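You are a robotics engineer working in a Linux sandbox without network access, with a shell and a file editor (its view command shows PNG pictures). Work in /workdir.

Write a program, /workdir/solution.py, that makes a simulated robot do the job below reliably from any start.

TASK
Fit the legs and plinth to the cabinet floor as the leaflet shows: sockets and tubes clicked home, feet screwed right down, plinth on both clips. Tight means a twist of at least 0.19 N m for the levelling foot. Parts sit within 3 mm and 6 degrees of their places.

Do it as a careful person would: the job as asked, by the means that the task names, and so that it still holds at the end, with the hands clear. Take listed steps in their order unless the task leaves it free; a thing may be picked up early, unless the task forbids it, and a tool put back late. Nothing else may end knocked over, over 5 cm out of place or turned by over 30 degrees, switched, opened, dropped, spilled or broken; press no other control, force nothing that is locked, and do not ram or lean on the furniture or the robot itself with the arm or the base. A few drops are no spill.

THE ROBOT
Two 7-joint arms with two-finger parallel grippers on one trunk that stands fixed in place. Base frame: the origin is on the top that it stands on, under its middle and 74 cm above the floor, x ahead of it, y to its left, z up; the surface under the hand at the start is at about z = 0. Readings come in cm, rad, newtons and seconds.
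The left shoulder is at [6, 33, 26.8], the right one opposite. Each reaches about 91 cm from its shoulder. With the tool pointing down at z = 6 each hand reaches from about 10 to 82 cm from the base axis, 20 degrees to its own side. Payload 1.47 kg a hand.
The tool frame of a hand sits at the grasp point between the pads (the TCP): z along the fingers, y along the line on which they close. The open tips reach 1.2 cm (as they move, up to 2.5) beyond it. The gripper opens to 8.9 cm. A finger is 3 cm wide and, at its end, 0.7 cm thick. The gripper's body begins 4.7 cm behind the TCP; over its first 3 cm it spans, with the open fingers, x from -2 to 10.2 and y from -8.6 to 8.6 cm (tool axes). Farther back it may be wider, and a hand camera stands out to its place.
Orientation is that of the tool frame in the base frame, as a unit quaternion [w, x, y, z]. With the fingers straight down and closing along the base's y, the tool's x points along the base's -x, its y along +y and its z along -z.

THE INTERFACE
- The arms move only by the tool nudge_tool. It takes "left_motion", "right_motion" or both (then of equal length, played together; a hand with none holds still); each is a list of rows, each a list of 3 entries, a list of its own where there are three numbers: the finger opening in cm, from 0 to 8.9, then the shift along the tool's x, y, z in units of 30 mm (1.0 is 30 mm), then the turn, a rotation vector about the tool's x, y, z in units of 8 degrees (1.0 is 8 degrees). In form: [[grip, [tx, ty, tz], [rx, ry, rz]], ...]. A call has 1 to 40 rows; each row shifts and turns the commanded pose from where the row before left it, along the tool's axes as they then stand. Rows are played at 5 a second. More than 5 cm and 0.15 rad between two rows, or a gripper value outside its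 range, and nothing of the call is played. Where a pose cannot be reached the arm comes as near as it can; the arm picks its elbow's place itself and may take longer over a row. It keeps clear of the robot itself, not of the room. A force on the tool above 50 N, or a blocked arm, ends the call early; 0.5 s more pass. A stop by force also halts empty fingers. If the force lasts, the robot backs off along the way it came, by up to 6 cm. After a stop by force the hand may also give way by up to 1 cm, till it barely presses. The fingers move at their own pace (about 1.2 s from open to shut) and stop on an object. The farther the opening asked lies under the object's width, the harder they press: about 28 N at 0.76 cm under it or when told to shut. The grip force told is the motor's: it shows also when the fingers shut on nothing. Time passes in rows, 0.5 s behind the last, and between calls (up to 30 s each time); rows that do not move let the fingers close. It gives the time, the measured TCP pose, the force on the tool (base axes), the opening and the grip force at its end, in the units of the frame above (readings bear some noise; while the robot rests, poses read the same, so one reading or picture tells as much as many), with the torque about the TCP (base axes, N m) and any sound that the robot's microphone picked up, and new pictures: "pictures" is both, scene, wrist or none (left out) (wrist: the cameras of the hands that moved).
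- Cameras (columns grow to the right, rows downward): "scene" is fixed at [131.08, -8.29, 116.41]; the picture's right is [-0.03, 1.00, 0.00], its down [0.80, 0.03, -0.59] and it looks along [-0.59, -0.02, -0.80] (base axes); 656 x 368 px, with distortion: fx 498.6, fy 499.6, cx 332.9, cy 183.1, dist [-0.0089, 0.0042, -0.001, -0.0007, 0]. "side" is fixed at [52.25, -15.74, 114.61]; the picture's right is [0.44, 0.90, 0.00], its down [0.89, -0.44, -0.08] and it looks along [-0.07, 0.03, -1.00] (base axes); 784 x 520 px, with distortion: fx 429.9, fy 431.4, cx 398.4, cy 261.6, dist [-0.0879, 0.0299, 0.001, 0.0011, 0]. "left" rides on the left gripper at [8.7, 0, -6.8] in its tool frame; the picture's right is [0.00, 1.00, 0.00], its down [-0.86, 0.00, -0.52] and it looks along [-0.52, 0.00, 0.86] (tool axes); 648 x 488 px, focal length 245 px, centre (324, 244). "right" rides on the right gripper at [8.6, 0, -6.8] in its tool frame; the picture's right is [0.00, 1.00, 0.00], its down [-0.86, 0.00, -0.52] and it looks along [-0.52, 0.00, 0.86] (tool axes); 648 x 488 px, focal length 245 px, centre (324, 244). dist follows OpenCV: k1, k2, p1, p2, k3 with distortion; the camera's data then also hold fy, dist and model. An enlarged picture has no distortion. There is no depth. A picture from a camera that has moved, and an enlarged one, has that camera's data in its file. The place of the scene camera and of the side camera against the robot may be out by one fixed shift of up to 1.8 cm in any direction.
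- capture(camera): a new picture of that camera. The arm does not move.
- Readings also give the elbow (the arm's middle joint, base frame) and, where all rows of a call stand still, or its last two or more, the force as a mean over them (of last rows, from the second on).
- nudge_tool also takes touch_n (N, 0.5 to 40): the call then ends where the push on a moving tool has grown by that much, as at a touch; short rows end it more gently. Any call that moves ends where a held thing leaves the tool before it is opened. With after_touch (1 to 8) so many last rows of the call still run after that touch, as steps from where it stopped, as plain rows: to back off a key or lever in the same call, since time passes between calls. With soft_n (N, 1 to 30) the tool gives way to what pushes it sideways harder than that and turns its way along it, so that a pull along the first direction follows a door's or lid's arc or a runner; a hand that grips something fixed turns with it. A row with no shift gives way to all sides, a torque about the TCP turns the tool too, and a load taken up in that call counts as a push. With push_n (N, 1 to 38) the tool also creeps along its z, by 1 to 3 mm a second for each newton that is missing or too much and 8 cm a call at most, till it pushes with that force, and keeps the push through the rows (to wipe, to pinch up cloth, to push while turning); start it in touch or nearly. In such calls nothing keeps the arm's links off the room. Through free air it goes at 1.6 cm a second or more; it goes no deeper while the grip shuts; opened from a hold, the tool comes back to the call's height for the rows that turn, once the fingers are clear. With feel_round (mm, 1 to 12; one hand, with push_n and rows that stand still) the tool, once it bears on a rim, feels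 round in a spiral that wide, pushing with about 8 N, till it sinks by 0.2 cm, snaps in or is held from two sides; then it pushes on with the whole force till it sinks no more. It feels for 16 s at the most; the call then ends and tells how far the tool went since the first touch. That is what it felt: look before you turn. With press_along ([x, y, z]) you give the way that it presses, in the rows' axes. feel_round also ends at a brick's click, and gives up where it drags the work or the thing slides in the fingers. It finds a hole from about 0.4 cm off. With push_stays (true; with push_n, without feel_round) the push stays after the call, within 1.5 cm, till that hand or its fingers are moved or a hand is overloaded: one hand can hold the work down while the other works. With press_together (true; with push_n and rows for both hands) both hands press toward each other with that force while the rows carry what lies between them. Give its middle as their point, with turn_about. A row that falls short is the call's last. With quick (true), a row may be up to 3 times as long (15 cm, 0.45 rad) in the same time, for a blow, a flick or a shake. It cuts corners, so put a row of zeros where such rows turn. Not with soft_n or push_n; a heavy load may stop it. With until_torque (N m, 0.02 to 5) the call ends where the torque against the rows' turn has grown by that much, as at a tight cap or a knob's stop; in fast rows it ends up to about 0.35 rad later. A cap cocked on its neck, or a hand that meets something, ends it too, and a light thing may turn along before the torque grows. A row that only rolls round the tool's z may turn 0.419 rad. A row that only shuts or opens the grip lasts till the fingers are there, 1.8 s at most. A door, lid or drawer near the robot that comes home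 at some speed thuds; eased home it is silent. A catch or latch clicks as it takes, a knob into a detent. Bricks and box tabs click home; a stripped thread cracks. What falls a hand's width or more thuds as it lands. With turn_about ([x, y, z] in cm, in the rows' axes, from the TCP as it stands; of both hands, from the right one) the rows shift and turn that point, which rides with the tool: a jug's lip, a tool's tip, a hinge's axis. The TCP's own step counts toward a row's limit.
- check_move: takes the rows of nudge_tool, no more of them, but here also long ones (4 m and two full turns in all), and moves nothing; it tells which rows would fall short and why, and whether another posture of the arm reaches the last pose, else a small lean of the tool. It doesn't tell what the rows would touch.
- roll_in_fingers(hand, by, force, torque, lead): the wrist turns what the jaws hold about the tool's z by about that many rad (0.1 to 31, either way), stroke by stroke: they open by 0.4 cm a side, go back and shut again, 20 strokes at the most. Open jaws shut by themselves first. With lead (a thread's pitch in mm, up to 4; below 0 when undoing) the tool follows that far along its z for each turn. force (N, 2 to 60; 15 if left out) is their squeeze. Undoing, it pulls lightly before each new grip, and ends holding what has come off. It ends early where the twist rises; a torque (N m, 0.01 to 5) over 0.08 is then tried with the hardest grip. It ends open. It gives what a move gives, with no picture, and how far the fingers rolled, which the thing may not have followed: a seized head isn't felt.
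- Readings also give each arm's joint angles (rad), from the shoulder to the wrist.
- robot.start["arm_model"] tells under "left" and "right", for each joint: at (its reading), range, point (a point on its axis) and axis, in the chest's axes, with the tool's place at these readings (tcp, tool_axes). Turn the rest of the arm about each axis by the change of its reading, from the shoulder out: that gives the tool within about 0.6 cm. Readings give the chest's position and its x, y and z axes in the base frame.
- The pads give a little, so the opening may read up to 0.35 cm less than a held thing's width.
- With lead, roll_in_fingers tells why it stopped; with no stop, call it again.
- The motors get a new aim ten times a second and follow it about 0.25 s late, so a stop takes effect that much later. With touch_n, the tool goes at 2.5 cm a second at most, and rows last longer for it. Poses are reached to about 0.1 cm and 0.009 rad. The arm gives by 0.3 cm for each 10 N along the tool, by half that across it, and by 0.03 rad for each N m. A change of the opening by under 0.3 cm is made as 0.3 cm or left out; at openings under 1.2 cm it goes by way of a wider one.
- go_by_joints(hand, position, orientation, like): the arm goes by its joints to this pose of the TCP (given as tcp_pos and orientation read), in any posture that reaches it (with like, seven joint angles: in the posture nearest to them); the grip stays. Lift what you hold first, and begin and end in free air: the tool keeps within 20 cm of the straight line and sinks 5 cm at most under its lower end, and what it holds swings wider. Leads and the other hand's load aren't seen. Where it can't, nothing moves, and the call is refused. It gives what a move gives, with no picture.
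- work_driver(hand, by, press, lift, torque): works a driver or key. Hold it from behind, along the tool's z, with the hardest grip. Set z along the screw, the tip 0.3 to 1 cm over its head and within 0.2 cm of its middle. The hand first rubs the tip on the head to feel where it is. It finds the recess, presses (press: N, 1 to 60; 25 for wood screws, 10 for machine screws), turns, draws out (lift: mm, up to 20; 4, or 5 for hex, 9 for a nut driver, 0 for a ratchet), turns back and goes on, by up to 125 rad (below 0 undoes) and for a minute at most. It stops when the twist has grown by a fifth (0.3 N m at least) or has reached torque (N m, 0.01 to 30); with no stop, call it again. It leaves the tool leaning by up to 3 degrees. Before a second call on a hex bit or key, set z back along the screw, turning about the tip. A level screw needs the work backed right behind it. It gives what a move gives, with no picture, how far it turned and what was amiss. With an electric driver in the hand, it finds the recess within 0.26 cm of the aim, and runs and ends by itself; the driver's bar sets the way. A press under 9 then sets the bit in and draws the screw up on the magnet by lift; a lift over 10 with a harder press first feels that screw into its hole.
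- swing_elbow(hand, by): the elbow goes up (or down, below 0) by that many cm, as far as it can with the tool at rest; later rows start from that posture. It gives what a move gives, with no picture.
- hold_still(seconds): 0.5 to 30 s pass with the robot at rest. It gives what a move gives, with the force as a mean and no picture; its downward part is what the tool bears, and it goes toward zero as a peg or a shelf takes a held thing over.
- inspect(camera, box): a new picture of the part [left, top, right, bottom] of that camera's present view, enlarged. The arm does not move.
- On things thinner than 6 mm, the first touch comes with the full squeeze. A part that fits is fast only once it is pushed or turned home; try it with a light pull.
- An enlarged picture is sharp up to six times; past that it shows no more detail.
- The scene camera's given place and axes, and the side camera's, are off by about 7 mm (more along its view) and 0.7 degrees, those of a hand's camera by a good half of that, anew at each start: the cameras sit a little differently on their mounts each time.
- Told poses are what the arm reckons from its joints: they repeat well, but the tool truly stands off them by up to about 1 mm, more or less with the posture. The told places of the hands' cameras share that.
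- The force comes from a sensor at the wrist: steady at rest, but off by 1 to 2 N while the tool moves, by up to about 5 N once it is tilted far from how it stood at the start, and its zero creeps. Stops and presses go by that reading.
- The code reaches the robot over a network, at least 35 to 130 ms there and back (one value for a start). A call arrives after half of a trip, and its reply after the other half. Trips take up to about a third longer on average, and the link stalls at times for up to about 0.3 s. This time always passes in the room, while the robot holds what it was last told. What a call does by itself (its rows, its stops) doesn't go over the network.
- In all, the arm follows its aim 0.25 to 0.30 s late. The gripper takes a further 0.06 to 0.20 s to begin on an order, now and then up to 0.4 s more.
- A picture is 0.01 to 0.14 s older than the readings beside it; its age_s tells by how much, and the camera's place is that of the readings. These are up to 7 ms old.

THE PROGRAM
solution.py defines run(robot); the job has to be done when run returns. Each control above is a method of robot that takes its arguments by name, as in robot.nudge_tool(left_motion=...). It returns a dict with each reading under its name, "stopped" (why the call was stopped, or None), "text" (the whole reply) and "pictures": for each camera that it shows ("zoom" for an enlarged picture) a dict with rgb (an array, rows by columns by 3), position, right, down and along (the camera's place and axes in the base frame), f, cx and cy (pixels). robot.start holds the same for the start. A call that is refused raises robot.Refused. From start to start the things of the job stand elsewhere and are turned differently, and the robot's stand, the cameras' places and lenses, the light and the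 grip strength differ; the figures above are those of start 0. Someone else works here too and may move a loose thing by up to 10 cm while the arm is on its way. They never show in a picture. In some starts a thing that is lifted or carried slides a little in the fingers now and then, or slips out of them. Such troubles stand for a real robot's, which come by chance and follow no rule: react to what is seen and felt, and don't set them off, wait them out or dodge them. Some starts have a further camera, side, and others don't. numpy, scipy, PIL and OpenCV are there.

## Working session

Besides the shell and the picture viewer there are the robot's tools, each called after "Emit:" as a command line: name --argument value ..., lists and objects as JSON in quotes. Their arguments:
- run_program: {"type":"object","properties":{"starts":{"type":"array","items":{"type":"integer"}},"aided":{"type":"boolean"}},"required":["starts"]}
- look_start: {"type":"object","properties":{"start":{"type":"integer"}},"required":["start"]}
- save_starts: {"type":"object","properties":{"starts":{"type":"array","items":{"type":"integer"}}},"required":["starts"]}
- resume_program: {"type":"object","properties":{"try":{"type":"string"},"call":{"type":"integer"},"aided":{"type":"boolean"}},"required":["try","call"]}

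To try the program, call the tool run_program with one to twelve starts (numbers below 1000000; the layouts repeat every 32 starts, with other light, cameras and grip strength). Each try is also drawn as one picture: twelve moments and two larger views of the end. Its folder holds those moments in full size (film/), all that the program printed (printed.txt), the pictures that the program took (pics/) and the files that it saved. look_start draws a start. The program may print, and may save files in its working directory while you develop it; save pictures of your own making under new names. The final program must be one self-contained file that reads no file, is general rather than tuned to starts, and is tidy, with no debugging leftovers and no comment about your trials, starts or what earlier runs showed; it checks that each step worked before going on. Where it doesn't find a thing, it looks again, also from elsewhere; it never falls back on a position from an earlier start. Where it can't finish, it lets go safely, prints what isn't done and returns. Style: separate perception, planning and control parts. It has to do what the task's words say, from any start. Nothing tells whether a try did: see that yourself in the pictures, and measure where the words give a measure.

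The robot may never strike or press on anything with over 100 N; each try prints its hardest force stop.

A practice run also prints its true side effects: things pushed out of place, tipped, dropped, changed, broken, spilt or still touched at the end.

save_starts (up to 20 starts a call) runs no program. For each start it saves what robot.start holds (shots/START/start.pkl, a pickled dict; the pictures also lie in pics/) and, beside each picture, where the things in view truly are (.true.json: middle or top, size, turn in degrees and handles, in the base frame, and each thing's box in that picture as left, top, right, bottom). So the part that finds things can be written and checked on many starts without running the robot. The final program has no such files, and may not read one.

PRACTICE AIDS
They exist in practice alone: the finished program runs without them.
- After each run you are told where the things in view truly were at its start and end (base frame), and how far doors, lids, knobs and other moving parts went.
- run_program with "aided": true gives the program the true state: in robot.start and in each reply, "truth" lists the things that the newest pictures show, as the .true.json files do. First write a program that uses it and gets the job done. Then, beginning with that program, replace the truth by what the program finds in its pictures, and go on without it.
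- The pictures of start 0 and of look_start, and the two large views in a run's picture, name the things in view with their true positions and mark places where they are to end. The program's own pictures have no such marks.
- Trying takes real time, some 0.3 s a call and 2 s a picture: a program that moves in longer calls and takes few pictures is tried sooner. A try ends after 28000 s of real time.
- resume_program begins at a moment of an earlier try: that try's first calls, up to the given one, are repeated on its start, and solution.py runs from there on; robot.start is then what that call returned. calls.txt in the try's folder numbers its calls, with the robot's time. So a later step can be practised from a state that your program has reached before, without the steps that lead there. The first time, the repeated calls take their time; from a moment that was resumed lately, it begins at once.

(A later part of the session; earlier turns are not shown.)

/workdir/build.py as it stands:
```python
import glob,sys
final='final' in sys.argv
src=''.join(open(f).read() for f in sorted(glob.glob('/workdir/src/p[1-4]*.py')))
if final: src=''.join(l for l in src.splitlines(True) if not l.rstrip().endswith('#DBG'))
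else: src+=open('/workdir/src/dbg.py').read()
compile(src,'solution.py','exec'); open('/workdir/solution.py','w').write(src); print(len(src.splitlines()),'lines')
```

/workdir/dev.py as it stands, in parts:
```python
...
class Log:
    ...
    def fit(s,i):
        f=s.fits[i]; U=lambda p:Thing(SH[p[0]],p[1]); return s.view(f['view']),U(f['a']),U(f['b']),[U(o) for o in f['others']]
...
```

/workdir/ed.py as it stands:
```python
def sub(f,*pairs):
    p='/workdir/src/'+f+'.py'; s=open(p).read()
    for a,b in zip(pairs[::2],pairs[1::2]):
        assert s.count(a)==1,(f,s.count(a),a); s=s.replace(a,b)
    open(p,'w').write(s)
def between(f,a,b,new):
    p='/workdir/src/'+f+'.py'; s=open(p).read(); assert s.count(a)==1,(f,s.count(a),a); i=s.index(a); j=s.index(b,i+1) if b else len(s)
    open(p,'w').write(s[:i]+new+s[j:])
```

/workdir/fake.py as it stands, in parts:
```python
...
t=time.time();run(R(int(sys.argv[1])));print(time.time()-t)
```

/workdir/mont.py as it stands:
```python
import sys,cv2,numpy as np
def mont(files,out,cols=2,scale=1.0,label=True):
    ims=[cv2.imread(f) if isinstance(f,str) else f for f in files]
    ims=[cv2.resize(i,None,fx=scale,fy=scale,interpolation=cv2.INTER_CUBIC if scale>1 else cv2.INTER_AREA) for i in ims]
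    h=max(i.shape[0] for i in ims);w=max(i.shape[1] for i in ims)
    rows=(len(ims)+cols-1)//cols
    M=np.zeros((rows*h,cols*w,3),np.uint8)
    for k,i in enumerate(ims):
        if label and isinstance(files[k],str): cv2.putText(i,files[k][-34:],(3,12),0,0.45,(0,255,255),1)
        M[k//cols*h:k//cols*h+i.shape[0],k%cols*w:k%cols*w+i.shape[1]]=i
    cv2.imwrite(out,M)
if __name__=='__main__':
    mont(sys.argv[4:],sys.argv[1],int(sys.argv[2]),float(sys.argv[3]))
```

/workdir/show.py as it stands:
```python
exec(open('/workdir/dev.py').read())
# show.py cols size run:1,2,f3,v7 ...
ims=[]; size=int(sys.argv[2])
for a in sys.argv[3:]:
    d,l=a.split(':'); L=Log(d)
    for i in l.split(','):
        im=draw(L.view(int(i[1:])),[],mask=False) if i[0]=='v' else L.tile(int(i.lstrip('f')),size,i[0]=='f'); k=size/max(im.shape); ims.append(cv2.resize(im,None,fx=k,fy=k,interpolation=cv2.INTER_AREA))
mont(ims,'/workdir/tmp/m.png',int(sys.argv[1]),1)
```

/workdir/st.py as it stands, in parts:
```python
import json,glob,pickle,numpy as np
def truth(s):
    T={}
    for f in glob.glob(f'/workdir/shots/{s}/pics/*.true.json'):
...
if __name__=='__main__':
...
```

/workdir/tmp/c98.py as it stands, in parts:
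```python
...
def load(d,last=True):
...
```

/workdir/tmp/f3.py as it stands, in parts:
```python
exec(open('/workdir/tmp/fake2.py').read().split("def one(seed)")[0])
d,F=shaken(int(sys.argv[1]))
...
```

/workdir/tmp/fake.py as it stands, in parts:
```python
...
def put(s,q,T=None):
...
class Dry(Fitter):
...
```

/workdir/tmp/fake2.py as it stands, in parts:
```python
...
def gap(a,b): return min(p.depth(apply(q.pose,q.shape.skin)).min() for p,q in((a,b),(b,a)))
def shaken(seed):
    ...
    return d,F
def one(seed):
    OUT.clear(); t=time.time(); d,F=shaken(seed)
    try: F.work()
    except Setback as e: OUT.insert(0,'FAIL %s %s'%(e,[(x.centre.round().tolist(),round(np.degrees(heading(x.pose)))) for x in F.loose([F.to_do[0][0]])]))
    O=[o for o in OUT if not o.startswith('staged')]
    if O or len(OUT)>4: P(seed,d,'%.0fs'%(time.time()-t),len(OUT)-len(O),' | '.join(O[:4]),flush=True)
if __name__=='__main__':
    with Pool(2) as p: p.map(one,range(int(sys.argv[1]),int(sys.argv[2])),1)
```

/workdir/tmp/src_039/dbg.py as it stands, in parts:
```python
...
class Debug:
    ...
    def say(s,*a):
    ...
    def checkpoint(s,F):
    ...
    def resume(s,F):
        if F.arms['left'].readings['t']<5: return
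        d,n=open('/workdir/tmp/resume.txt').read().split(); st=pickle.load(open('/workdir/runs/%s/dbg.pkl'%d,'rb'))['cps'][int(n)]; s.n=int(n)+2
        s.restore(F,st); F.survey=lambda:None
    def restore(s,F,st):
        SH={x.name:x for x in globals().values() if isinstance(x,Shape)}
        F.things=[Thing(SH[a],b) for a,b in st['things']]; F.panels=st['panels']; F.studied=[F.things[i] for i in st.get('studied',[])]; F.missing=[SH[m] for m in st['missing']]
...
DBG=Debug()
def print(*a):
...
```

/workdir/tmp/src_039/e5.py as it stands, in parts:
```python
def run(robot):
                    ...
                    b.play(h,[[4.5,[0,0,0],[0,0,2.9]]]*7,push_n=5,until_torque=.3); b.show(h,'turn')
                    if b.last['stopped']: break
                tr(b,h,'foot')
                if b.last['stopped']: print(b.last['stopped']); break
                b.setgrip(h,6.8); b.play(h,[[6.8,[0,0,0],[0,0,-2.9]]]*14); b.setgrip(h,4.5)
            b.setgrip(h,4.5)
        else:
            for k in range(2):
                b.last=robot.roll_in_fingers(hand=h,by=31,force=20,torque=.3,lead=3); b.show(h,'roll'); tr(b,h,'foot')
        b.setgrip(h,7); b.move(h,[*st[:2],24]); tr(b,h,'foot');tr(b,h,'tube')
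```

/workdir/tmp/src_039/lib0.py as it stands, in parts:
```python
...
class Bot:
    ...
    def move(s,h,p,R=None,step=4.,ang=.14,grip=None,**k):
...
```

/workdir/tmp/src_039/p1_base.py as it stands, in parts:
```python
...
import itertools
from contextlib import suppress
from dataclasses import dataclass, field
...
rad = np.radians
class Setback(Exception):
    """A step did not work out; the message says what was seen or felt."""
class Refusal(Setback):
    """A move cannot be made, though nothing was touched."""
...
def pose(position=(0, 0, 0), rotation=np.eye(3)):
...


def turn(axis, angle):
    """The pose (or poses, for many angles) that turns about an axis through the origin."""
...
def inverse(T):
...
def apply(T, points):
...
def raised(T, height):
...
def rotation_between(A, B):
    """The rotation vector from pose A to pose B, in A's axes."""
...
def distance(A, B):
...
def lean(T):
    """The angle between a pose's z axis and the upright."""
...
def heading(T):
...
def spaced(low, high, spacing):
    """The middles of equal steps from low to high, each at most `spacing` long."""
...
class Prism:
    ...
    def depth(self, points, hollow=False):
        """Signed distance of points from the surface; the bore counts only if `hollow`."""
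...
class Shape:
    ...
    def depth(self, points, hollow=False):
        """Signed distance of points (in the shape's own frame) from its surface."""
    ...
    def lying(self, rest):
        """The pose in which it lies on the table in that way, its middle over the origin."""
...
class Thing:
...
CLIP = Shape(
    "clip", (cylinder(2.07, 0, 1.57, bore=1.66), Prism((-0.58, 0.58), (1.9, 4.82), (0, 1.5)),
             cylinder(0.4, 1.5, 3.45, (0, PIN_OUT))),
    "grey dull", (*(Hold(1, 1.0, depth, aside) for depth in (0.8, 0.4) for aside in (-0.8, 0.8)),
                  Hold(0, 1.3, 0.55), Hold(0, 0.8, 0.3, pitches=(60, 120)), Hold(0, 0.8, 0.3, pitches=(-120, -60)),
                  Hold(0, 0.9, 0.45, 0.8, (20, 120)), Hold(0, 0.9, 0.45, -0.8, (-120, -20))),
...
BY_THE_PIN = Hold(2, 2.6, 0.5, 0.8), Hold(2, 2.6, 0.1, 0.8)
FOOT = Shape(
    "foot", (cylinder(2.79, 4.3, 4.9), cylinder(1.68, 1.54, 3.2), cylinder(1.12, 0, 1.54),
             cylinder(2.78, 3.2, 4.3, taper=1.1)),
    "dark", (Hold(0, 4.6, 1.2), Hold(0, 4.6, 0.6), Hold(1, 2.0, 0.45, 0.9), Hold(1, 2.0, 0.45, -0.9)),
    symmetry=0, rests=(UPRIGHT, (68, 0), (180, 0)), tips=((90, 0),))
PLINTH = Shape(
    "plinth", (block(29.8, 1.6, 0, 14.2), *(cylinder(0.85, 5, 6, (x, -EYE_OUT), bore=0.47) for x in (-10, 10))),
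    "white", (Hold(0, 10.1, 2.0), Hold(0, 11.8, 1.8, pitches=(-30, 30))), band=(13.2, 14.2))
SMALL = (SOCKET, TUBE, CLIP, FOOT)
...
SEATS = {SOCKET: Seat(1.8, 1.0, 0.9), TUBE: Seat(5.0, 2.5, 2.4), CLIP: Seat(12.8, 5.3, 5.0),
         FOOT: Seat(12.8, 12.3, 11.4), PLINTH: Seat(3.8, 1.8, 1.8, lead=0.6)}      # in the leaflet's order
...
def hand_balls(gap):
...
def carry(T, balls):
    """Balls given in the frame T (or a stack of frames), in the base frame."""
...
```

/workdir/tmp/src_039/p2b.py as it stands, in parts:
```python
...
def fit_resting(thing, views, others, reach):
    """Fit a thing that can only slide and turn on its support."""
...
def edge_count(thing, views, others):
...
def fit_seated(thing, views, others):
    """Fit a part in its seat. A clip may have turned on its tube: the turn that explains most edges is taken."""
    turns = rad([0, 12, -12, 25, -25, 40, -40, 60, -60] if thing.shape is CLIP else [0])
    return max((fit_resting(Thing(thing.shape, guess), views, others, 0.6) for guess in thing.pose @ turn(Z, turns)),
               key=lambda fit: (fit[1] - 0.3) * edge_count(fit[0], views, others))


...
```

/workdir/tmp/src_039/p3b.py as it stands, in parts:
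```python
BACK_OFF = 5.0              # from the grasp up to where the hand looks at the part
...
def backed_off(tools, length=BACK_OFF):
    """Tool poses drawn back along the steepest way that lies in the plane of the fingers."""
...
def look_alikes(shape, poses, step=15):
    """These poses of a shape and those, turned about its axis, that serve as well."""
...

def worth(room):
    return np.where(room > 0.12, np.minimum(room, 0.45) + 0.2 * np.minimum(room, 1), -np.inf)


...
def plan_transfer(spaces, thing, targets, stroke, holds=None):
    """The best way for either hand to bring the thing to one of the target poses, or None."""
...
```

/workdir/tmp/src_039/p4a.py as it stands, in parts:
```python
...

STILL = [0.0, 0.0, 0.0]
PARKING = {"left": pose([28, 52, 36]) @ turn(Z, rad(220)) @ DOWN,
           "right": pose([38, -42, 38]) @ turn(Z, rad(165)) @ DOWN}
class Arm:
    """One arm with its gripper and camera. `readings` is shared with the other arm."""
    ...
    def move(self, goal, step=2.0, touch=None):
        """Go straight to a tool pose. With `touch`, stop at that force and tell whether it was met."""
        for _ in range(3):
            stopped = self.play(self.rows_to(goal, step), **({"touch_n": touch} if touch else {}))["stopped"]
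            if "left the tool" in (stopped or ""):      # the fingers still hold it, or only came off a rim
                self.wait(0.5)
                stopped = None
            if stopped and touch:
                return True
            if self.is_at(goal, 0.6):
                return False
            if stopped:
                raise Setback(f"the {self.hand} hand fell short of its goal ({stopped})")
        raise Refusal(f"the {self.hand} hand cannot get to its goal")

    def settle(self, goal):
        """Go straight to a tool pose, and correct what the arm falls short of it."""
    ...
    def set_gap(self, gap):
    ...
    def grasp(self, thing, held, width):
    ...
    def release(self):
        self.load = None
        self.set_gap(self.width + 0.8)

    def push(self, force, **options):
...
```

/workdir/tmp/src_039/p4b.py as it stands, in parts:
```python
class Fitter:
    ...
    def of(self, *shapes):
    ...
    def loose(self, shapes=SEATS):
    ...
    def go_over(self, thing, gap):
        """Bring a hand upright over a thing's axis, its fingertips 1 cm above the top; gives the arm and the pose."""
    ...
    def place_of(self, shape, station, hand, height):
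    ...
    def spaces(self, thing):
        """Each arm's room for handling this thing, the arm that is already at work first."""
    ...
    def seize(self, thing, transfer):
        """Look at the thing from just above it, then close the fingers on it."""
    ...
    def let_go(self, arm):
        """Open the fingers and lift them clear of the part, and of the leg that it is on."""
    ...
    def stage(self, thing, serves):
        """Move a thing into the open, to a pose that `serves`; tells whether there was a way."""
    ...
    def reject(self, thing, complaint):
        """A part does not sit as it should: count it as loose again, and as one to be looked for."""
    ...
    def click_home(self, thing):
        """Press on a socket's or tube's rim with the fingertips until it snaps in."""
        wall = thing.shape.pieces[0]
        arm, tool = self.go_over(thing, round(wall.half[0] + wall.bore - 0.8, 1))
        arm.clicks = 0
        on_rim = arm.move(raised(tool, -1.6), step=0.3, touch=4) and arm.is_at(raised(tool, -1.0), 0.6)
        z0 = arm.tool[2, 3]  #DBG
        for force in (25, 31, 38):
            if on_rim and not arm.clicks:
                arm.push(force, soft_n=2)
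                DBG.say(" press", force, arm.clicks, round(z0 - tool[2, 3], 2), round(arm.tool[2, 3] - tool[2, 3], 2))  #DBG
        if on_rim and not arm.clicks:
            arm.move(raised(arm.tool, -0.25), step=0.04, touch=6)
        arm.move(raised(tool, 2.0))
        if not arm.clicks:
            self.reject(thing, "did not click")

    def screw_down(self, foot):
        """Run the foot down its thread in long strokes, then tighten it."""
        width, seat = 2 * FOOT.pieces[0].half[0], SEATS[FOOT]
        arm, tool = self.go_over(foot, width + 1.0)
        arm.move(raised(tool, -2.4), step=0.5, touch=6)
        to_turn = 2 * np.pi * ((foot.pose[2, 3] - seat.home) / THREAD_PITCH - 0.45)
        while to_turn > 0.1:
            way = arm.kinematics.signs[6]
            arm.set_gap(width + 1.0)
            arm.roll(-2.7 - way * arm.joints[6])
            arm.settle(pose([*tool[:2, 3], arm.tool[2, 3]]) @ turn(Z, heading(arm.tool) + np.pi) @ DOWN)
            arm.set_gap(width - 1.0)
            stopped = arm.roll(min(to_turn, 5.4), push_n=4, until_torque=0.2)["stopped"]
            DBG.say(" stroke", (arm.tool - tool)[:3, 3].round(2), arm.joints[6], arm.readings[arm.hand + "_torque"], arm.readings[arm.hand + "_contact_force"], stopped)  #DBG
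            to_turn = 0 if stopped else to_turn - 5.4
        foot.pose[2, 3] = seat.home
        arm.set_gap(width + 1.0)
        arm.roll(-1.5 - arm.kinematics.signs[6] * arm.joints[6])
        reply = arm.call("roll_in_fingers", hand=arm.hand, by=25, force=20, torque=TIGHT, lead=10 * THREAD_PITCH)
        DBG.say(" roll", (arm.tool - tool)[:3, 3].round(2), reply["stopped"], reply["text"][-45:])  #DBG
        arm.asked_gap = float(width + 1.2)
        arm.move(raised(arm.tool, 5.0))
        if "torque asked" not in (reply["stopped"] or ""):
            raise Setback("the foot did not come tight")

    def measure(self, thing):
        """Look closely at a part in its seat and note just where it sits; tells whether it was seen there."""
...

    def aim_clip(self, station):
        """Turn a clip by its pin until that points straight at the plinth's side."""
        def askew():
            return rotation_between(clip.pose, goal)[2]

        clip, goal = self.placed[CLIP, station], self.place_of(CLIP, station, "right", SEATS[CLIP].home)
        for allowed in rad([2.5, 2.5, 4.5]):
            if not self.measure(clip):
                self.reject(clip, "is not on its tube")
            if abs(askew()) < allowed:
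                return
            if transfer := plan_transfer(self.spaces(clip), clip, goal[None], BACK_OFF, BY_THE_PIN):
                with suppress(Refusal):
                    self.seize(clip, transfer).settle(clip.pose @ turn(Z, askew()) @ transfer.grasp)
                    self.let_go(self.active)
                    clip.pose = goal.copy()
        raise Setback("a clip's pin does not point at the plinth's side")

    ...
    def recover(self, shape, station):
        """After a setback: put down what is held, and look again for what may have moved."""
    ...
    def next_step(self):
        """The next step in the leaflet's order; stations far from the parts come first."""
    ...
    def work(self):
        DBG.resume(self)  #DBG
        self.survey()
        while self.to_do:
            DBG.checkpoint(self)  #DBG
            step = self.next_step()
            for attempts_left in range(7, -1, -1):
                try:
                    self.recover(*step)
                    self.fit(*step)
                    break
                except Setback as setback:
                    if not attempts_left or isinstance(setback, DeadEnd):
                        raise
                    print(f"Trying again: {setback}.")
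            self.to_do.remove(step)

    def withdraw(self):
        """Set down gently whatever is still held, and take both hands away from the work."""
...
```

View /workdir/tmp/m.png

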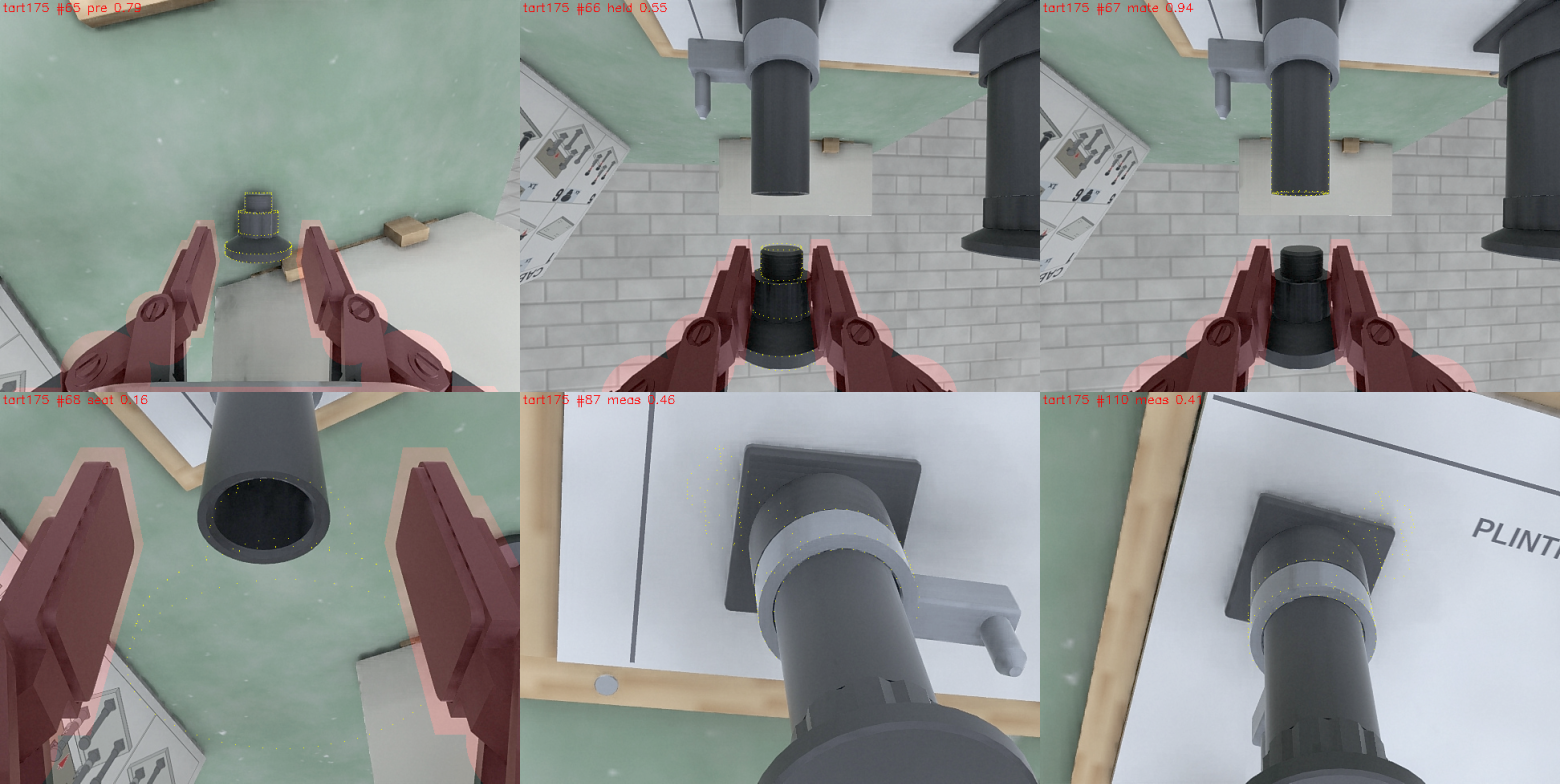

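```bash
cd /workdir && sed -n 1,32p src/p1_base.py && python3 - <<'EOF'
from ed import *
sub('p3b','''def worth(room):''','''def opening_to_leave(thing, tool, width):
    """The opening with which the fingers are drawn back: wider than the whole thing if they would catch on it."""
    way_out = np.array([backed_off(tool, length) for length in spaced(0, BACK_OFF, 0.3)])
    if thing.depth(carry(way_out, hand_balls(width + 0.8))[..., :3]).min() < -0.1:
        width = 2 * np.abs(apply(inverse(tool), thing.corners)[:, 1]).max()
    return width + 0.8


def worth(room):''')
sub('p4a','''        self.load = None
        self.set_gap(self.width + 0.8)
''','''        thing, self.load = self.load, None
        self.set_gap(opening_to_leave(thing, self.tool, self.width))
''')
sub('p2b','''    turns = rad([0, 12, -12, 25, -25, 40, -40, 60, -60] if thing.shape is CLIP else [0])
''','''    turns = rad(np.arange(0, 360, 15 if thing.shape is CLIP else 360))
''')
sub('p4b','''            arm.set_gap(width - 1.0)
            stopped''','''            arm.set_gap(width - 1.0)
            if arm.gap < width - 0.7:
                arm.set_gap(width + 1.0)
                arm.move(raised(tool, 2.0))
                self.reject(foot, "is not on its tube")
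            stopped''',
'''    def aim_clip(self, station):
        """Turn a clip by its pin until that points straight at the plinth's side."""
        def askew():
            return rotation_between(clip.pose, goal)[2]

        clip, goal = self.placed[CLIP, station], self.place_of(CLIP, station, "right", SEATS[CLIP].home)
        for allowed in rad([2.5, 2.5, 4.5]):
            if not self.measure(clip):
                self.reject(clip, "is not on its tube")
            if abs(askew()) < allowed:
                return
            if transfer := plan_transfer(self.spaces(clip), clip, goal[None], BACK_OFF, BY_THE_PIN):
                with suppress(Refusal):
                    self.seize(clip, transfer).settle(clip.pose @ turn(Z, askew()) @ transfer.grasp)
                    self.let_go(self.active)
                    clip.pose = goal.copy()
        raise''','''    def swing_clip(self, clip, goal):
        """Take a clip by its pin and swing it round its tube toward the goal, by 45 degrees at most."""
        def arc():
            angle = np.clip(rotation_between(clip.pose, goal)[2], *rad([-45, 45]))
            return clip.pose @ turn(Z, np.linspace(0, angle, int(abs(angle) / 0.2) + 2)[1:])

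        if transfer := plan_transfer(self.spaces(clip), clip, arc()[-1:], BACK_OFF, BY_THE_PIN):
            arm = self.seize(clip, transfer)
            for stop in arc():
                arm.settle(stop @ transfer.grasp)
            self.let_go(arm)
            clip.pose = pose(goal[:3, 3]) @ turn(Z, heading(clip.pose))

    def aim_clip(self, station):
        """Turn a clip until its pin points straight at the plinth's side."""
        clip, goal = self.placed[CLIP, station], self.place_of(CLIP, station, "right", SEATS[CLIP].home)
        for allowed in rad([2.5, 2.5, 4.5]):
            if not (self.measure(clip) or (FOOT, station) in self.placed):      # under a foot it cannot come off
                self.reject(clip, "is not on its tube")
            if abs(rotation_between(clip.pose, goal)[2]) < allowed:
                return
            with suppress(Refusal):
                self.swing_clip(clip, goal)
        raise''',
'''        while self.to_do:
            DBG.checkpoint(self)  #DBG
            step = self.next_step()
            for attempts_left in range(7, -1, -1):
                try:
                    self.recover(*step)
                    self.fit(*step)
                    break
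                except Setback as setback:
                    if not attempts_left or isinstance(setback, DeadEnd):
                        raise
                    print(f"Trying again: {setback}.")
            self.to_do.remove(step)
''','''        step, setbacks = None, Counter()
        while self.to_do:
            if step not in self.to_do or step[0] is not self.to_do[0][0]:
                DBG.checkpoint(self)  #DBG
                step = self.next_step()
            try:
                self.recover(*step)
                self.fit(*step)
                self.to_do.remove(step)
            except Setback as setback:
                setbacks[step] += 1
                if setbacks[step] >= ATTEMPTS or isinstance(setback, DeadEnd):
                    raise
                print(f"Trying again: {setback}.")
''')
sub('p4a','''STILL = [0.0, 0.0, 0.0]
''','''ATTEMPTS = 8        # at any one step
STILL = [0.0, 0.0, 0.0]
''')
sub('p1_base','from contextlib','from collections import Counter\nfrom contextlib')
EOF
python3 build.py
cat > tmp/seated.py <<'EOF'
exec(open('/workdir/dev.py').read())
from multiprocessing import Pool
import builtins
def one(d):
    try: L=Log(d)
    except Exception: return
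    i=0; o=[]; n=0; t=time.time()
    while i<len(L.fits):
        f=L.fits[i]; j=i+1
        while j<len(L.fits) and L.fits[j]['tag']==f['tag'] and L.fits[j]['share']==f['share']: j+=1
        if f['tag']=='meas' and f['a'][0]=='clip':
            X_=[L.fit(k) for k in range(i,j)]; v,a,b,O=X_[0]; n+=1
            s,sh=fit_seated(a,[x[0] for x in X_],O); e=np.degrees(rotation_between(b.pose,s.pose)[2])
            if abs(e)>1.2 or abs(sh-f['share'])>.06: o.append('#%d %.2f>%.2f %.1f'%(i,f['share'],sh,e))
        i=j
    builtins.print(d,n,'%.0fs'%(time.time()-t),o,flush=True)
with Pool(2) as p: p.map(one,sorted(x.split('/')[1] for x in glob.glob('runs/03[289]_*/dbg.pkl')),1)
EOF
timeout 560 python3 tmp/seated.py
```

```text
"""Fit four legs and a plinth to a cabinet floor with a two-armed robot.

The file has four parts: the shapes of the things, perception, planning and control.
Lengths are in cm, angles in rad; a pose is a 4 x 4 matrix in the base frame.
"""
import itertools
from contextlib import suppress
from dataclasses import dataclass, field
from functools import cached_property, lru_cache

import cv2
import numpy as np
from scipy import ndimage
from scipy.optimize import least_squares
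from scipy.sparse.csgraph import dijkstra
from scipy.spatial.transform import Rotation

# ======================================================================================
# Geometry and the shapes of the things
# ======================================================================================

X, Y, Z = np.eye(3)
HANDS = ("left", "right")
rad = np.radians


class Setback(Exception):
    """A step did not work out; the message says what was seen or felt."""


class Refusal(Setback):
    """A move cannot be made, though nothing was touched."""
2279 lines
032_start20 6 17s []
032_start21 6 17s []
032_start22 6 18s []
032_start23 7 22s []
032_start24 6 17s []
032_start25 8 24s []
032_start26 7 20s []
032_start27 6 18s []
032_start28 6 19s []
038_start128 0 0s []
032_start29 7 21s ['#41 0.56>0.44 143.7']
038_start129 8 23s ['#37 0.65>0.51 6.0']
038_start130 9 26s []
038_start132 6 17s []
038_start134 6 18s []
038_start135 7 21s []
038_start137 7 21s []
038_start138 8 24s []
038_start140 7 21s ['#35 0.49>0.52 124.8']
038_start141 8 24s []
039_start163 9 27s []
039_start165 6 18s []
039_start171 6 17s []
039_start168 9 25s []
039_start175 10 29s ['#87 0.46>0.64 -145.0', '#97 0.44>0.65 151.8', '#100 0.47>0.59 133.7', '#110 0.41>0.58 -167.1', '#113 0.41>0.63 -164.3']
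039_start174 12 36s []
039_start176 6 18s []
039_start177 9 28s []
039_start178 8 23s []
039_start179 9 26s ['#43 0.69>0.48 12.0', '#101 0.53>0.57 -1.3']
```

```bash
cd /workdir && cat > tmp/seated2.py <<'EOF'
exec(open('/workdir/dev.py').read())
from multiprocessing import Pool
import builtins
def one(d):
    try: L=Log(d)
    except Exception: return []
    i=0; o=[]
    while i<len(L.fits):
        f=L.fits[i]; j=i+1
        while j<len(L.fits) and L.fits[j]['tag']==f['tag'] and L.fits[j]['share']==f['share']: j+=1
        if f['tag']=='meas' and f['a'][0]=='clip':
            X_=[L.fit(k) for k in range(i,j)]; v,a,b,O=X_[0]; V=[x[0] for x in X_]; R=[]
            for g in np.arange(-180,180,7.5):
                s,sh=fit_resting(Thing(CLIP,a.pose@turn(Z,rad(g))),V,O,0.6)
                R.append((g,np.degrees(rotation_between(a.pose,s.pose)[2]),sh,edge_count(s,V,O),distance(s.pose,a.pose)))
            o.append((d,i,np.degrees(rotation_between(a.pose,b.pose)[2]),f['share'],np.array(R)))
        i=j
    return o
with Pool(2) as p: pickle.dump(sum(p.map(one,sorted(x.split('/')[1] for x in glob.glob('runs/03[289]_*/dbg.pkl')),1),[]),open('tmp/seated.pkl','wb'))
EOF
timeout 1500 python3 tmp/seated2.py; python3 show.py 6 260 032_start29:41,42,43 038_start140:35,36,37
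```

```text
(no output)
```

```bash
cd /workdir && cat > tmp/seated3.py <<'EOF'
import pickle,numpy as np
D=pickle.load(open('tmp/seated.pkl','rb'))
for d,i,a,sh,R in D:
    sc=(R[:,2]-.3)*R[:,3]; far=np.abs((R[:,1]-a+180)%360-180)>20
    k=sc.argmax(); kf=np.where(far,sc,-1e9).argmax(); kn=np.where(~far,sc,-1e9).argmax()
    if sc[kf]>.75*sc[kn] or abs(R[kn,1]-a)>2: print(d,i,'old %.0f %.2f'%(a,sh),'near',R[kn,1:].round(2),'far',R[kf,1:].round(2))
basin=[(np.abs(R[:,1]-a)<1.5).sum() for d,i,a,sh,R in D]; print(np.bincount(basin))
EOF
python3 tmp/seated3.py | sed 's/e+0[0-9]//g' | cut -c1-200 | head -0; python3 - <<'EOF'
import numpy as np; np.set_printoptions(suppress=True)
exec(open('/workdir/tmp/seated3.py').read())
EOF
```

```text
032_start28 85 old -3 0.48 near [ -1.23   0.51 246.     0.1 ] far [113.77   0.43 206.     0.09]
038_start140 35 old -15 0.49 near [ -1.     0.72 395.     0.16] far [ 12.83   0.54 373.     0.14]
039_start175 87 old -39 0.46 near [-39.13   0.47 448.     0.03] far [175.8    0.64 369.     0.03]
039_start175 97 old 49 0.44 near [ 49.74   0.45 451.     0.08] far [-158.78    0.65  361.      0.07]
039_start175 100 old 67 0.47 near [ 67.11   0.47 371.     0.09] far [-159.23    0.59  415.      0.11]
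039_start175 110 old -58 0.41 near [-58.08   0.4  374.     0.13] far [135.35   0.58 384.     0.14]
039_start175 113 old -61 0.41 near [-77.14   0.44 372.     0.14] far [134.71   0.63 353.     0.14]
[  0  18 139  53   5]
```

View /workdir/tmp/m.png

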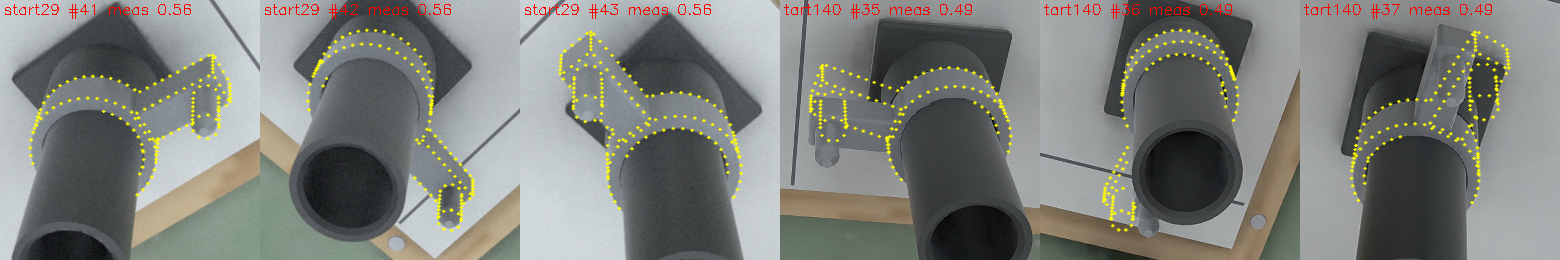

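```bash
cd /workdir && python3 - <<'EOF'
from ed import *
sub('p2b','15 if thing.shape is CLIP else 360','6 if thing.shape is CLIP else 360')
EOF
python3 build.py; cat > tmp/fuzz.py <<'EOF'
# dry run with random faults: looks for exceptions other than Setback
exec(open('/workdir/tmp/fake2.py').read().split("def one(seed)")[0])
import traceback
R=np.random.default_rng(0); K=[1]; STATE={}
def luck(p): return R.random()<p*K[0]
def slip(s):
    if s.load and luck(.012):
        t,s.load=s.load,None; set_gap(s,0)
        if t.shape in SMALL and t not in STATE['F'].placed.values(): STATE['fell']=t
        if t.shape is PLINTH: t.pose=t.pose.copy(); t.pose[2,3]=max(t.pose[2,3]-3,.4)
        raise Setback('the %s has left the fingers'%t.shape.name)
def swing(s,q,splits=0):
    if luck(.006): raise Refusal('refused')
    slip(s); put(s,q)
def move2(s,goal,step=2,touch=None):
    if luck(.002): raise Refusal('refused')
    if luck(.002): raise Setback('fell short')
    slip(s)
    if touch and luck(.03): return True
    return move(s,goal)
def grasp2(s,t,h,w):
    if luck(.03): set_gap(s,0); raise Setback('shut on nothing')
    grasp(s,t,h,w)
def fit_resting(t,v,*a): return t,(0.1 if luck(.08) else .8)*bool(len(v))
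fit_seated=fit_edges=fit_resting
def fit_seated(t,v,*a):
    if t.shape is CLIP and luck(.1): return Thing(CLIP,t.pose@turn(Z,R.choice([.2,-.5,1.5,3.]))),.8
    if t.shape is PLINTH and luck(.2): return Thing(PLINTH,t.pose@pose([R.choice([.2,1.5]),0,0])),.8
    return t,(0.1 if luck(.25) else .8)*bool(len(v))
def find_perched(*a): return None
class Survey:
    def __init__(s,v,frame,*a): s.v=v; s.frame=frame
    def allow_for(s,t): pass
    def find(s,wanted,known,fallen=False):
        F=STATE['F']; out=[]
        if wanted==[PLINTH]: return [] if luck(.2) else [Thing(PLINTH,F.of(PLINTH)[0].pose)]
        for sh in list(wanted):
            if luck(.15): continue
            for _ in range(60):
                p=np.array([R.choice([-1,1])*R.uniform(21,38),R.uniform(-15,20),0])
                n=Thing(sh,pose(apply(F.panels['right'],p))@turn(Z,R.uniform(0,7))@sh.lying(sh.rests[R.integers(len(sh.rests)) if luck(.3) else 0]))
                if min(gap(n,o) for o in known+out)>1.5: out.append(n); break
        return out
def call(s,control,**k):
    slip(s); s.clicks+=not luck(.3)
    return dict(stopped=None if control!='roll_in_fingers' or luck(.1) else 'torque asked',text='')
Arm.swing=swing; Arm.move=move2; Arm.grasp=grasp2; Arm.call=call
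del Dry.find_again
def click(s,t):
    a,T=s.go_over(t,2.8); a.move(raised(T,2))
    if luck(.05): s.reject(t,'did not click')
def screw(s,t):
    a,T=s.go_over(t,6.6); a.move(raised(T,2))
    if luck(.05): s.reject(t,'is not on its tube')
    if luck(.05): raise Setback('not tight')
Dry.click_home=click; Dry.screw_down=screw
def one(seed):
    global R
    OUT.clear(); t=time.time(); K[0]=0; d,F=shaken(seed); STATE['F']=F; R=np.random.default_rng(seed); K[0]=1; res='ok'
    skip=[0,8,10,14][seed%4]
    for sh,n in F.to_do[:skip]:
        x=F.loose([sh])[0]; x.pose=F.place_of(sh,n,'right',SEATS[sh].home); F.placed[sh,n]=x
    del F.to_do[:skip]
    try:
        try: F.work()
        except Setback as e: res='gave up %s: %s <- %s'%(F.to_do[0][0].name,e,[o[14:50] for o in OUT if o.startswith('Try')][-3:])
        F.withdraw()
    except Exception: res='CRASH '+traceback.format_exc(-3)[-700:]
    P(seed,'%.0fs'%(time.time()-t),sum(o.startswith('Try') for o in OUT),res,flush=True)
if __name__=='__main__':
    with Pool(2) as p: p.map(one,range(int(sys.argv[1]),int(sys.argv[2])),1)
EOF
timeout 570 python3 tmp/fuzz.py 0 24
```

```text
2279 lines
1 8s 7 ok
0 16s 6 ok
3 2s 1 ok
2 24s 9 gave up plinth: the fingers met something on their way to the plinth <- ['a clip is not where it was.', 'a clip is not where it was.', 'the plinth is not in its place.']
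5 8s 6 ok
6 13s 2 ok
4 38s 11 ok
7 4s 4 ok
8 12s 4 ok
10 4s 1 ok
11 2s 0 ok
9 17s 11 gave up plinth: the fingers met something on their way to the clip <- ['the fingers met something on their w', 'a clip is not where it was.', "a clip's pin does not point at the p"]
13 16s 13 gave up plinth: a clip is not where it was <- ['fell short.', 'the plinth has left the fingers.', 'a clip is not where it was.']
12 20s 8 ok
14 4s 1 ok
15 5s 0 ok
16 18s 8 gave up clip: the fingers met something on their way to the clip <- ['a clip is not where it was.', 'shut on nothing.', "a clip's pin does not point at the p"]
17 17s 4 ok
18 4s 1 ok
19 6s 2 ok
21 12s 3 ok
22 13s 7 gave up plinth: the plinth is not on both pins <- ['the plinth has left the fingers.', 'the fingers met something on their w', 'refused.']
23 3s 0 ok
20 37s 5 ok
```

```bash
cd /workdir && sed -i 's/^ATTEMPTS = 8        #/ATTEMPTS = 10       #/' src/p4a.py && python3 build.py && timeout 2400 python3 tmp/fuzz.py 24 260 > tmp/fuzz.txt 2>&1; wc -l tmp/fuzz.txt; grep -c " ok$" tmp/fuzz.txt; grep -A14 CRASH tmp/fuzz.txt | grep -v " ok$" | cut -c1-200 | head -60; grep "gave up" tmp/fuzz.txt | grep -v "gave up plinth" | cut -c1-230
```

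```text
2279 lines
Still running in the background as job /tmp/bash_jobs.1000/3eb91111f79d (pid 3959).
```

```bash
cd /workdir && sleep 120; cat /tmp/bash_jobs.1000/3eb91111f79d/rc; wc -l tmp/fuzz.txt; grep -c " ok$" tmp/fuzz.txt; grep -A14 CRASH tmp/fuzz.txt | grep -v " ok$" | cut -c1-200 | head -50; grep "gave up" tmp/fuzz.txt | grep -v "gave up plinth" | cut -c1-230
```

```text
221 tmp/fuzz.txt
197
76 199s 15 gave up clip: there is no place to set the clip down <- ['the clip cannot be brought to its pl', 'the clip cannot be brought to its pl', 'the clip cannot be brought to its pl']cat: /tmp/bash_jobs.1000/3eb91111f79d/rc: No such file or directory
```

```bash
cd /workdir && for i in $(seq 50); do [ -f /tmp/bash_jobs.1000/3eb91111f79d/rc ] && break; sleep 10; done; grep -c CRASH tmp/fuzz.txt; wc -l tmp/fuzz.txt; echo "039_start175 529" > tmp/resume.txt
```

```text
0
236 tmp/fuzz.txt
```

Emit:
resume_program --try "039_start175" --call 529

```text
start 175: the program ran to its end; ended at 1342 s after 176 calls; force stops 0; side effects: none; picture: runs/040_start175/film.png
truly, at the start (base frame, cm): plinth clip middle [37.9, 21.5, 1.9], turned -37.0 degrees; plinth clip middle [24.2, 36.1, 1.9], turned 143.0 degrees; plinth board middle [76.3, -33.2, 7.5], turned 45.0 degrees; leg socket middle [29.1, 13.7, 2.1], turned -4.0 degrees; leg tube middle [71.2, -10.5, 1.5], turned -141.0 degrees; levelling foot middle [46.4, -31.9, 2.5], turned 51.0 degrees; leg socket middle [21.4, 24.8, 2.1], turned -62.0 degrees; leg tube middle [79.9, -18.8, 5.2], turned 121.0 degrees; levelling foot middle [71.6, -28.9, 2.5], turned 138.0 degrees; leg socket middle [19.9, -0.8, 2.1], turned 170.0 degrees; leg tube middle [60.0, -21.3, 1.5], turned -165.0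 degrees; levelling foot middle [62.9, -32.2, 2.5], turned 75.0 degrees; leg socket middle [12.0, 14.2, 2.1], turned 47.0 degrees; leg tube middle [70.7, -18.5, 1.5], turned -163.0 degrees; levelling foot middle [54.4, -39.4, 2.5], turned -113.0 degrees; cabinet floor panel middle [47.5, -4.1, 0.9], turned 135.0 degrees
truly, at the end (base frame, cm): plinth clip middle [49.3, -16.5, 6.9], turned 135.0 degrees; plinth clip middle [22.4, 19.2, 1.9], turned 4.0 degrees; plinth board middle [39.6, -12.1, 8.9], turned 134.0 degrees; leg socket middle [61.0, -4.8, 3.0], turned -45.0 degrees; leg tube middle [50.3, -15.4, 7.6], turned 110.0 degrees; levelling foot middle [45.9, 1.2, 3.8], turned -22.0 degrees; leg socket middle [46.9, 9.4, 3.0], turned -45.0 degrees; leg tube middle [36.2, -1.2, 7.6], turned 166.0 degrees; levelling foot middle [61.0, -4.8, 13.9], turned -176.0 degrees; leg socket middle [50.3, -15.4, 3.0], turned 135.0 degrees; leg tube middle [46.9, 9.4, 7.6], turned 171.0 degrees; levelling foot middle [50.3, -15.4, 13.9], turned -94.0 degrees; leg socket middle [36.2, -1.2, 3.0], turned 45.0 degrees; leg tube middle [61.0, -4.8, 7.6], turned -45.0 degrees; levelling foot middle [52.6, -42.0, 2.0], turned -102.0 degrees; cabinet leaflet middle [37.1, -49.6, 13.3], turned 122.0 degrees
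Trying again: a foot is not where it was.
```

```bash
cd /workdir && cut -c1-170 runs/040_start175/dbg.txt | head -50; grep -n "" runs/039_start175/calls.txt | sed -n '362,366p;381,383p' | cut -c1-200
```

```text
531 t0 CHECKPOINT foot
531 t0 take foot [ 63.8 -32.9   2. ] right (Hold(piece=1, height=2.0, depth=0.45, aside=0.9, pitches=(-180, 180)), '0.81 0.62') [12. 60.]
535 t961   pre #0 0.08 [ 0.4  0.1 -0. ] [-0.  0. -0.] 
535 t961 Trying again: a foot is not where it was.
546 t973 world 2 missing [] views 6
546 t973 take foot [ 57.2 -35.4   2.4] right (Hold(piece=1, height=2.0, depth=0.45, aside=0.9, pitches=(-180, 180)), '1.00 1.50') [60. 30.]
549 t992   pre #1 0.82 [-0.08  0.03  0.  ] [0. 0. 0.] 
552 t996  up [-28.  14.   5.] [-28.  14.  10.]
556 t1003    found steady 0.79 free 0.84 moved 0.22 [0.15 0.03 0.01]
556 t1003   held #2 0.79 [0. 0. 0.] [0. 0. 0.] 
571 t1026 world 2 missing [] views 13
571 t1026 take foot [ 57.4 -34.2   2. ] right (Hold(piece=0, height=4.6, depth=1.2, aside=0.0, pitches=(-180, 180)), '1.00 1.50') [39. 30.]
574 t1037   pre #3 0.69 [-0.04 -0.05 -0.  ] [-0.   0.   0.2] 
577 t1042  up [-27.  17.   3.] [-28.  17.   8.]
581 t1048    found steady 0.57 free 0.56 moved 0.08 [ 0.07  0.02 -0.01]
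581 t1048   held #4 0.57 [0. 0. 0.] [0. 0. 0.] 
581 t1048   mate #5 0.92 [-0.12 -0.04  0.07] [0. 0. 0.] 
585 t1054  enter 12.34
585 t1054  in 12.34 [0.8, 0.7, -0.2]
593 t1068  stroke [ 0.01  0.06 -2.69] 2.698 [0.02, 0.15, 0.04] [-2.7, 0.2, 4.2] None
597 t1078  stroke [ 0.    0.04 -3.11] 2.712 [0.1, 0.14, 0.04] [-0.6, 0.6, 3.2] None
603 t1090  stroke [-0.02  0.06 -3.53] 2.522 [0.09, 0.32, 0.04] [-2.0, 0.0, 4.0] None
606 t1111    > roll_in_fingers the twist at the wrist rose to the torque asked for fingers rolled: 2.391 | strokes: 3
606 t1111  roll [-0.05 -0.03 -3.83] the twist at the wrist rose to the torque asked for ist at the wrist rose to the torque asked for
608 t1112   seat #6 0.85 [-0.06 -0.01  0.  ] [0. 0. 0.] 
608 t1112 CHECKPOINT plinth
615 t1123   LEGS #7 0.53 [0.02 0.05 0.  ] [ 0.   0.  -0.3] 
621 t1131   meas #10 0.23 [ 1.05 -2.68  0.  ] [   0.     0.  -125.4] 
628 t1149   meas #13 0.25 [-1.52 -2.18  0.  ] [  0.    0.  111.8] 
635 t1169   meas #16 0.61 [ 0.12 -0.03  0.  ] [ 0.   0.  -1.3] 
635 t1169 take plinth [ 76.4 -33.2   7.5] right (Hold(piece=0, height=10.1, depth=2.0, aside=0.0, pitches=(-180, 180)), '1.00 1.50') [0. 0.]
638 t1180   pre #19 0.92 [ 0.02 -0.05 -0.  ] [0. 0. 0.] 
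647 t1197   legs #20 0.67 [0.01 0.01 0.06] [0. 0. 0.] 
647 t1197    found steady 0.85 free 0.85 moved 0.22 [-0.12  0.04 -0.15]
647 t1197   held #21 0.85 [-0.12  0.04 -0.15] [ 0.   0.1 -0. ] 
650 t1209  carried 0.264 [1.5]
652 t1216  carried -0.003 [1.5]
654 t1229  carried 0.288 [1.5]
661 t1242   legs #23 0.53 [0.   0.02 0.02] [0. 0. 0.] 
661 t1242    found steady 0.44 free 0.82 moved 0.65 [0.24 0.07 0.52]
661 t1242   held #24 0.82 [0.24 0.06 0.52] [-0.  -0.3  0. ] 
669 t1261   legs #26 0.52 [0.   0.04 0.01] [0. 0. 0.] 
669 t1261    found steady 0.68 free 0.69 moved 0.18 [-0.04  0.13 -0.05]
669 t1261   held #27 0.69 [-0.04  0.13 -0.05] [-0.  -0.2 -0. ] 
674 t1273  enter 2.85
675 t1274  in 1.87 [1.4, 0.8, -4.2]
684 t1285   meas #29 0.84 [-0.1   0.12  0.  ] [ 0.   0.  -0.3] 
690 t1291   meas #32 0.33 [-0.78 -0.2   0.  ] [0.  0.  7.7] 
697 t1312   meas #35 0.35 [-0.53 -0.04  0.  ] [ 0.   0.  20.6] 
704 t1331   meas #38 0.52 [-0.06  0.04  0.  ] [ 0.   0.  -1.1] 
362:362 602.3 s nudge_tool
363:363 604.0 s go_by_joints
364:364 605.4 s go_by_joints
365:365 607.8 s go_by_joints
366:366 609.6 s nudge_tool
381:381 644.3 s nudge_tool
382:382 645.7 s nudge_tool
383:383 647.3 s nudge_tool
```

```bash
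cd /workdir && grep CHECKPOINT runs/039_start178/dbg.txt | tail -3 && python3 - <<'EOF'
s=open('src/dbg.py').read()
s=s.replace("        s.restore(F,st); F.survey=lambda:None\n","        s.restore(F,st); F.survey=lambda:None\n        if os.path.exists('/workdir/tmp/hook.py'): exec(open('/workdir/tmp/hook.py').read(),dict(globals(),F=F))\n")
open('src/dbg.py','w').write(s)
EOF
cat > tmp/hook.py <<'EOF'
step=F.next_step(); ft=F.loose([FOOT])[0]; old=ft.pose
# (c) screwing with no foot there
ft.pose=F.place_of(*step,'right',SEATS[FOOT].rest); F.placed[step]=ft
try: F.screw_down(ft)
except Setback as e: DBG.say('HOOK empty:',e)
ft.pose=old; F.doubted=[]
# (b) clip turned round
c=F.placed[CLIP,0]; nominal=c.pose.copy()
for _ in range(4): F.swing_clip(c,nominal@turn(Z,rad(170))); DBG.say('HOOK clip',np.degrees(heading(c.pose)))
c.pose=nominal
# (a) a lying foot taken by its grip
grip=FOOT.holds[2:]; tg=look_alikes(FOOT,F.place_of(*step,'right',SEATS[FOOT].rest))
DBG.say('HOOK staged',F.stage(ft,lambda th:1<lean(th.pose)<2 and plan_transfer(F.spaces(ft),th,tg,SEATS[FOOT].stroke,grip)))
object.__setattr__(FOOT,'holds',grip)
EOF
python3 build.py; echo "039_start178 $(grep 'CHECKPOINT foot' runs/039_start178/dbg.txt | tail -1 | cut -d' ' -f1)" | tee tmp/resume.txt
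```

```text
432 t727 CHECKPOINT foot
472 t807 CHECKPOINT foot
514 t890 CHECKPOINT plinth
2280 lines
039_start178 472
```

Emit:
resume_program --try "039_start178" --call 472

```text
start 178: the program ran to its end; ended at 1476 s after 361 calls; force stops 0; side effects: none; picture: runs/041_start178/film.png
truly, at the start (base frame, cm): plinth clip middle [39.0, 20.4, 1.9], turned -157.0 degrees; plinth clip middle [30.5, 29.8, 1.9], turned 172.0 degrees; plinth board middle [76.3, -33.2, 7.5], turned 45.0 degrees; leg socket middle [25.8, 10.1, 2.1], turned 154.0 degrees; leg tube middle [73.1, -8.1, 1.5], turned 52.0 degrees; levelling foot middle [63.0, -19.9, 2.5], turned 138.0 degrees; leg socket middle [30.1, 17.4, 2.1], turned 121.0 degrees; leg tube middle [79.6, -16.0, 1.5], turned -45.0 degrees; levelling foot middle [65.7, -32.1, 2.5], turned 102.0 degrees; leg socket middle [14.7, -0.2, 2.1], turned 153.0 degrees; leg tube middle [66.7, -14.5, 5.2], turned 141.0 degrees; levelling foot middle [43.0, -27.8, 2.5], turned 132.0 degrees; leg socket middle [17.1, 23.8, 2.1], turned 32.0 degrees; leg tube middle [74.3, -22.1, 5.2], turned 119.0 degrees; levelling foot middle [52.9, -33.3, 2.5], turned -148.0 degrees; cabinet floor panel middle [47.5, -4.1, 0.9], turned 135.0 degrees
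truly, at the end (base frame, cm): plinth clip middle [49.2, -16.4, 6.9], turned 135.0 degrees; plinth clip middle [35.1, -2.3, 6.9], turned 135.0 degrees; plinth board middle [39.5, -12.0, 8.9], turned 135.0 degrees; leg socket middle [50.3, -15.4, 3.0], turned 135.0 degrees; leg tube middle [60.9, -4.9, 7.6], turned 109.0 degrees; levelling foot middle [46.9, 9.4, 13.9], turned 149.0 degrees; leg socket middle [60.9, -4.9, 3.0], turned 45.0 degrees; leg tube middle [50.3, -15.4, 7.6], turned 5.0 degrees; levelling foot middle [50.3, -15.4, 13.9], turned 65.0 degrees; leg socket middle [46.9, 9.4, 3.0], turned 135.0 degrees; leg tube middle [36.2, -1.2, 7.6], turned 165.0 degrees; levelling foot middle [60.9, -4.9, 13.9], turned -162.0 degrees; leg socket middle [36.2, -1.2, 3.0], turned 44.0 degrees; leg tube middle [46.9, 9.4, 7.6], turned 134.0 degrees; levelling foot middle [36.2, -1.2, 13.9], turned -136.0 degrees; cabinet leaflet middle [34.3, -44.9, 13.3], turned 126.0 degrees
Trying again: a clip's pin does not point at the plinth's side.
```

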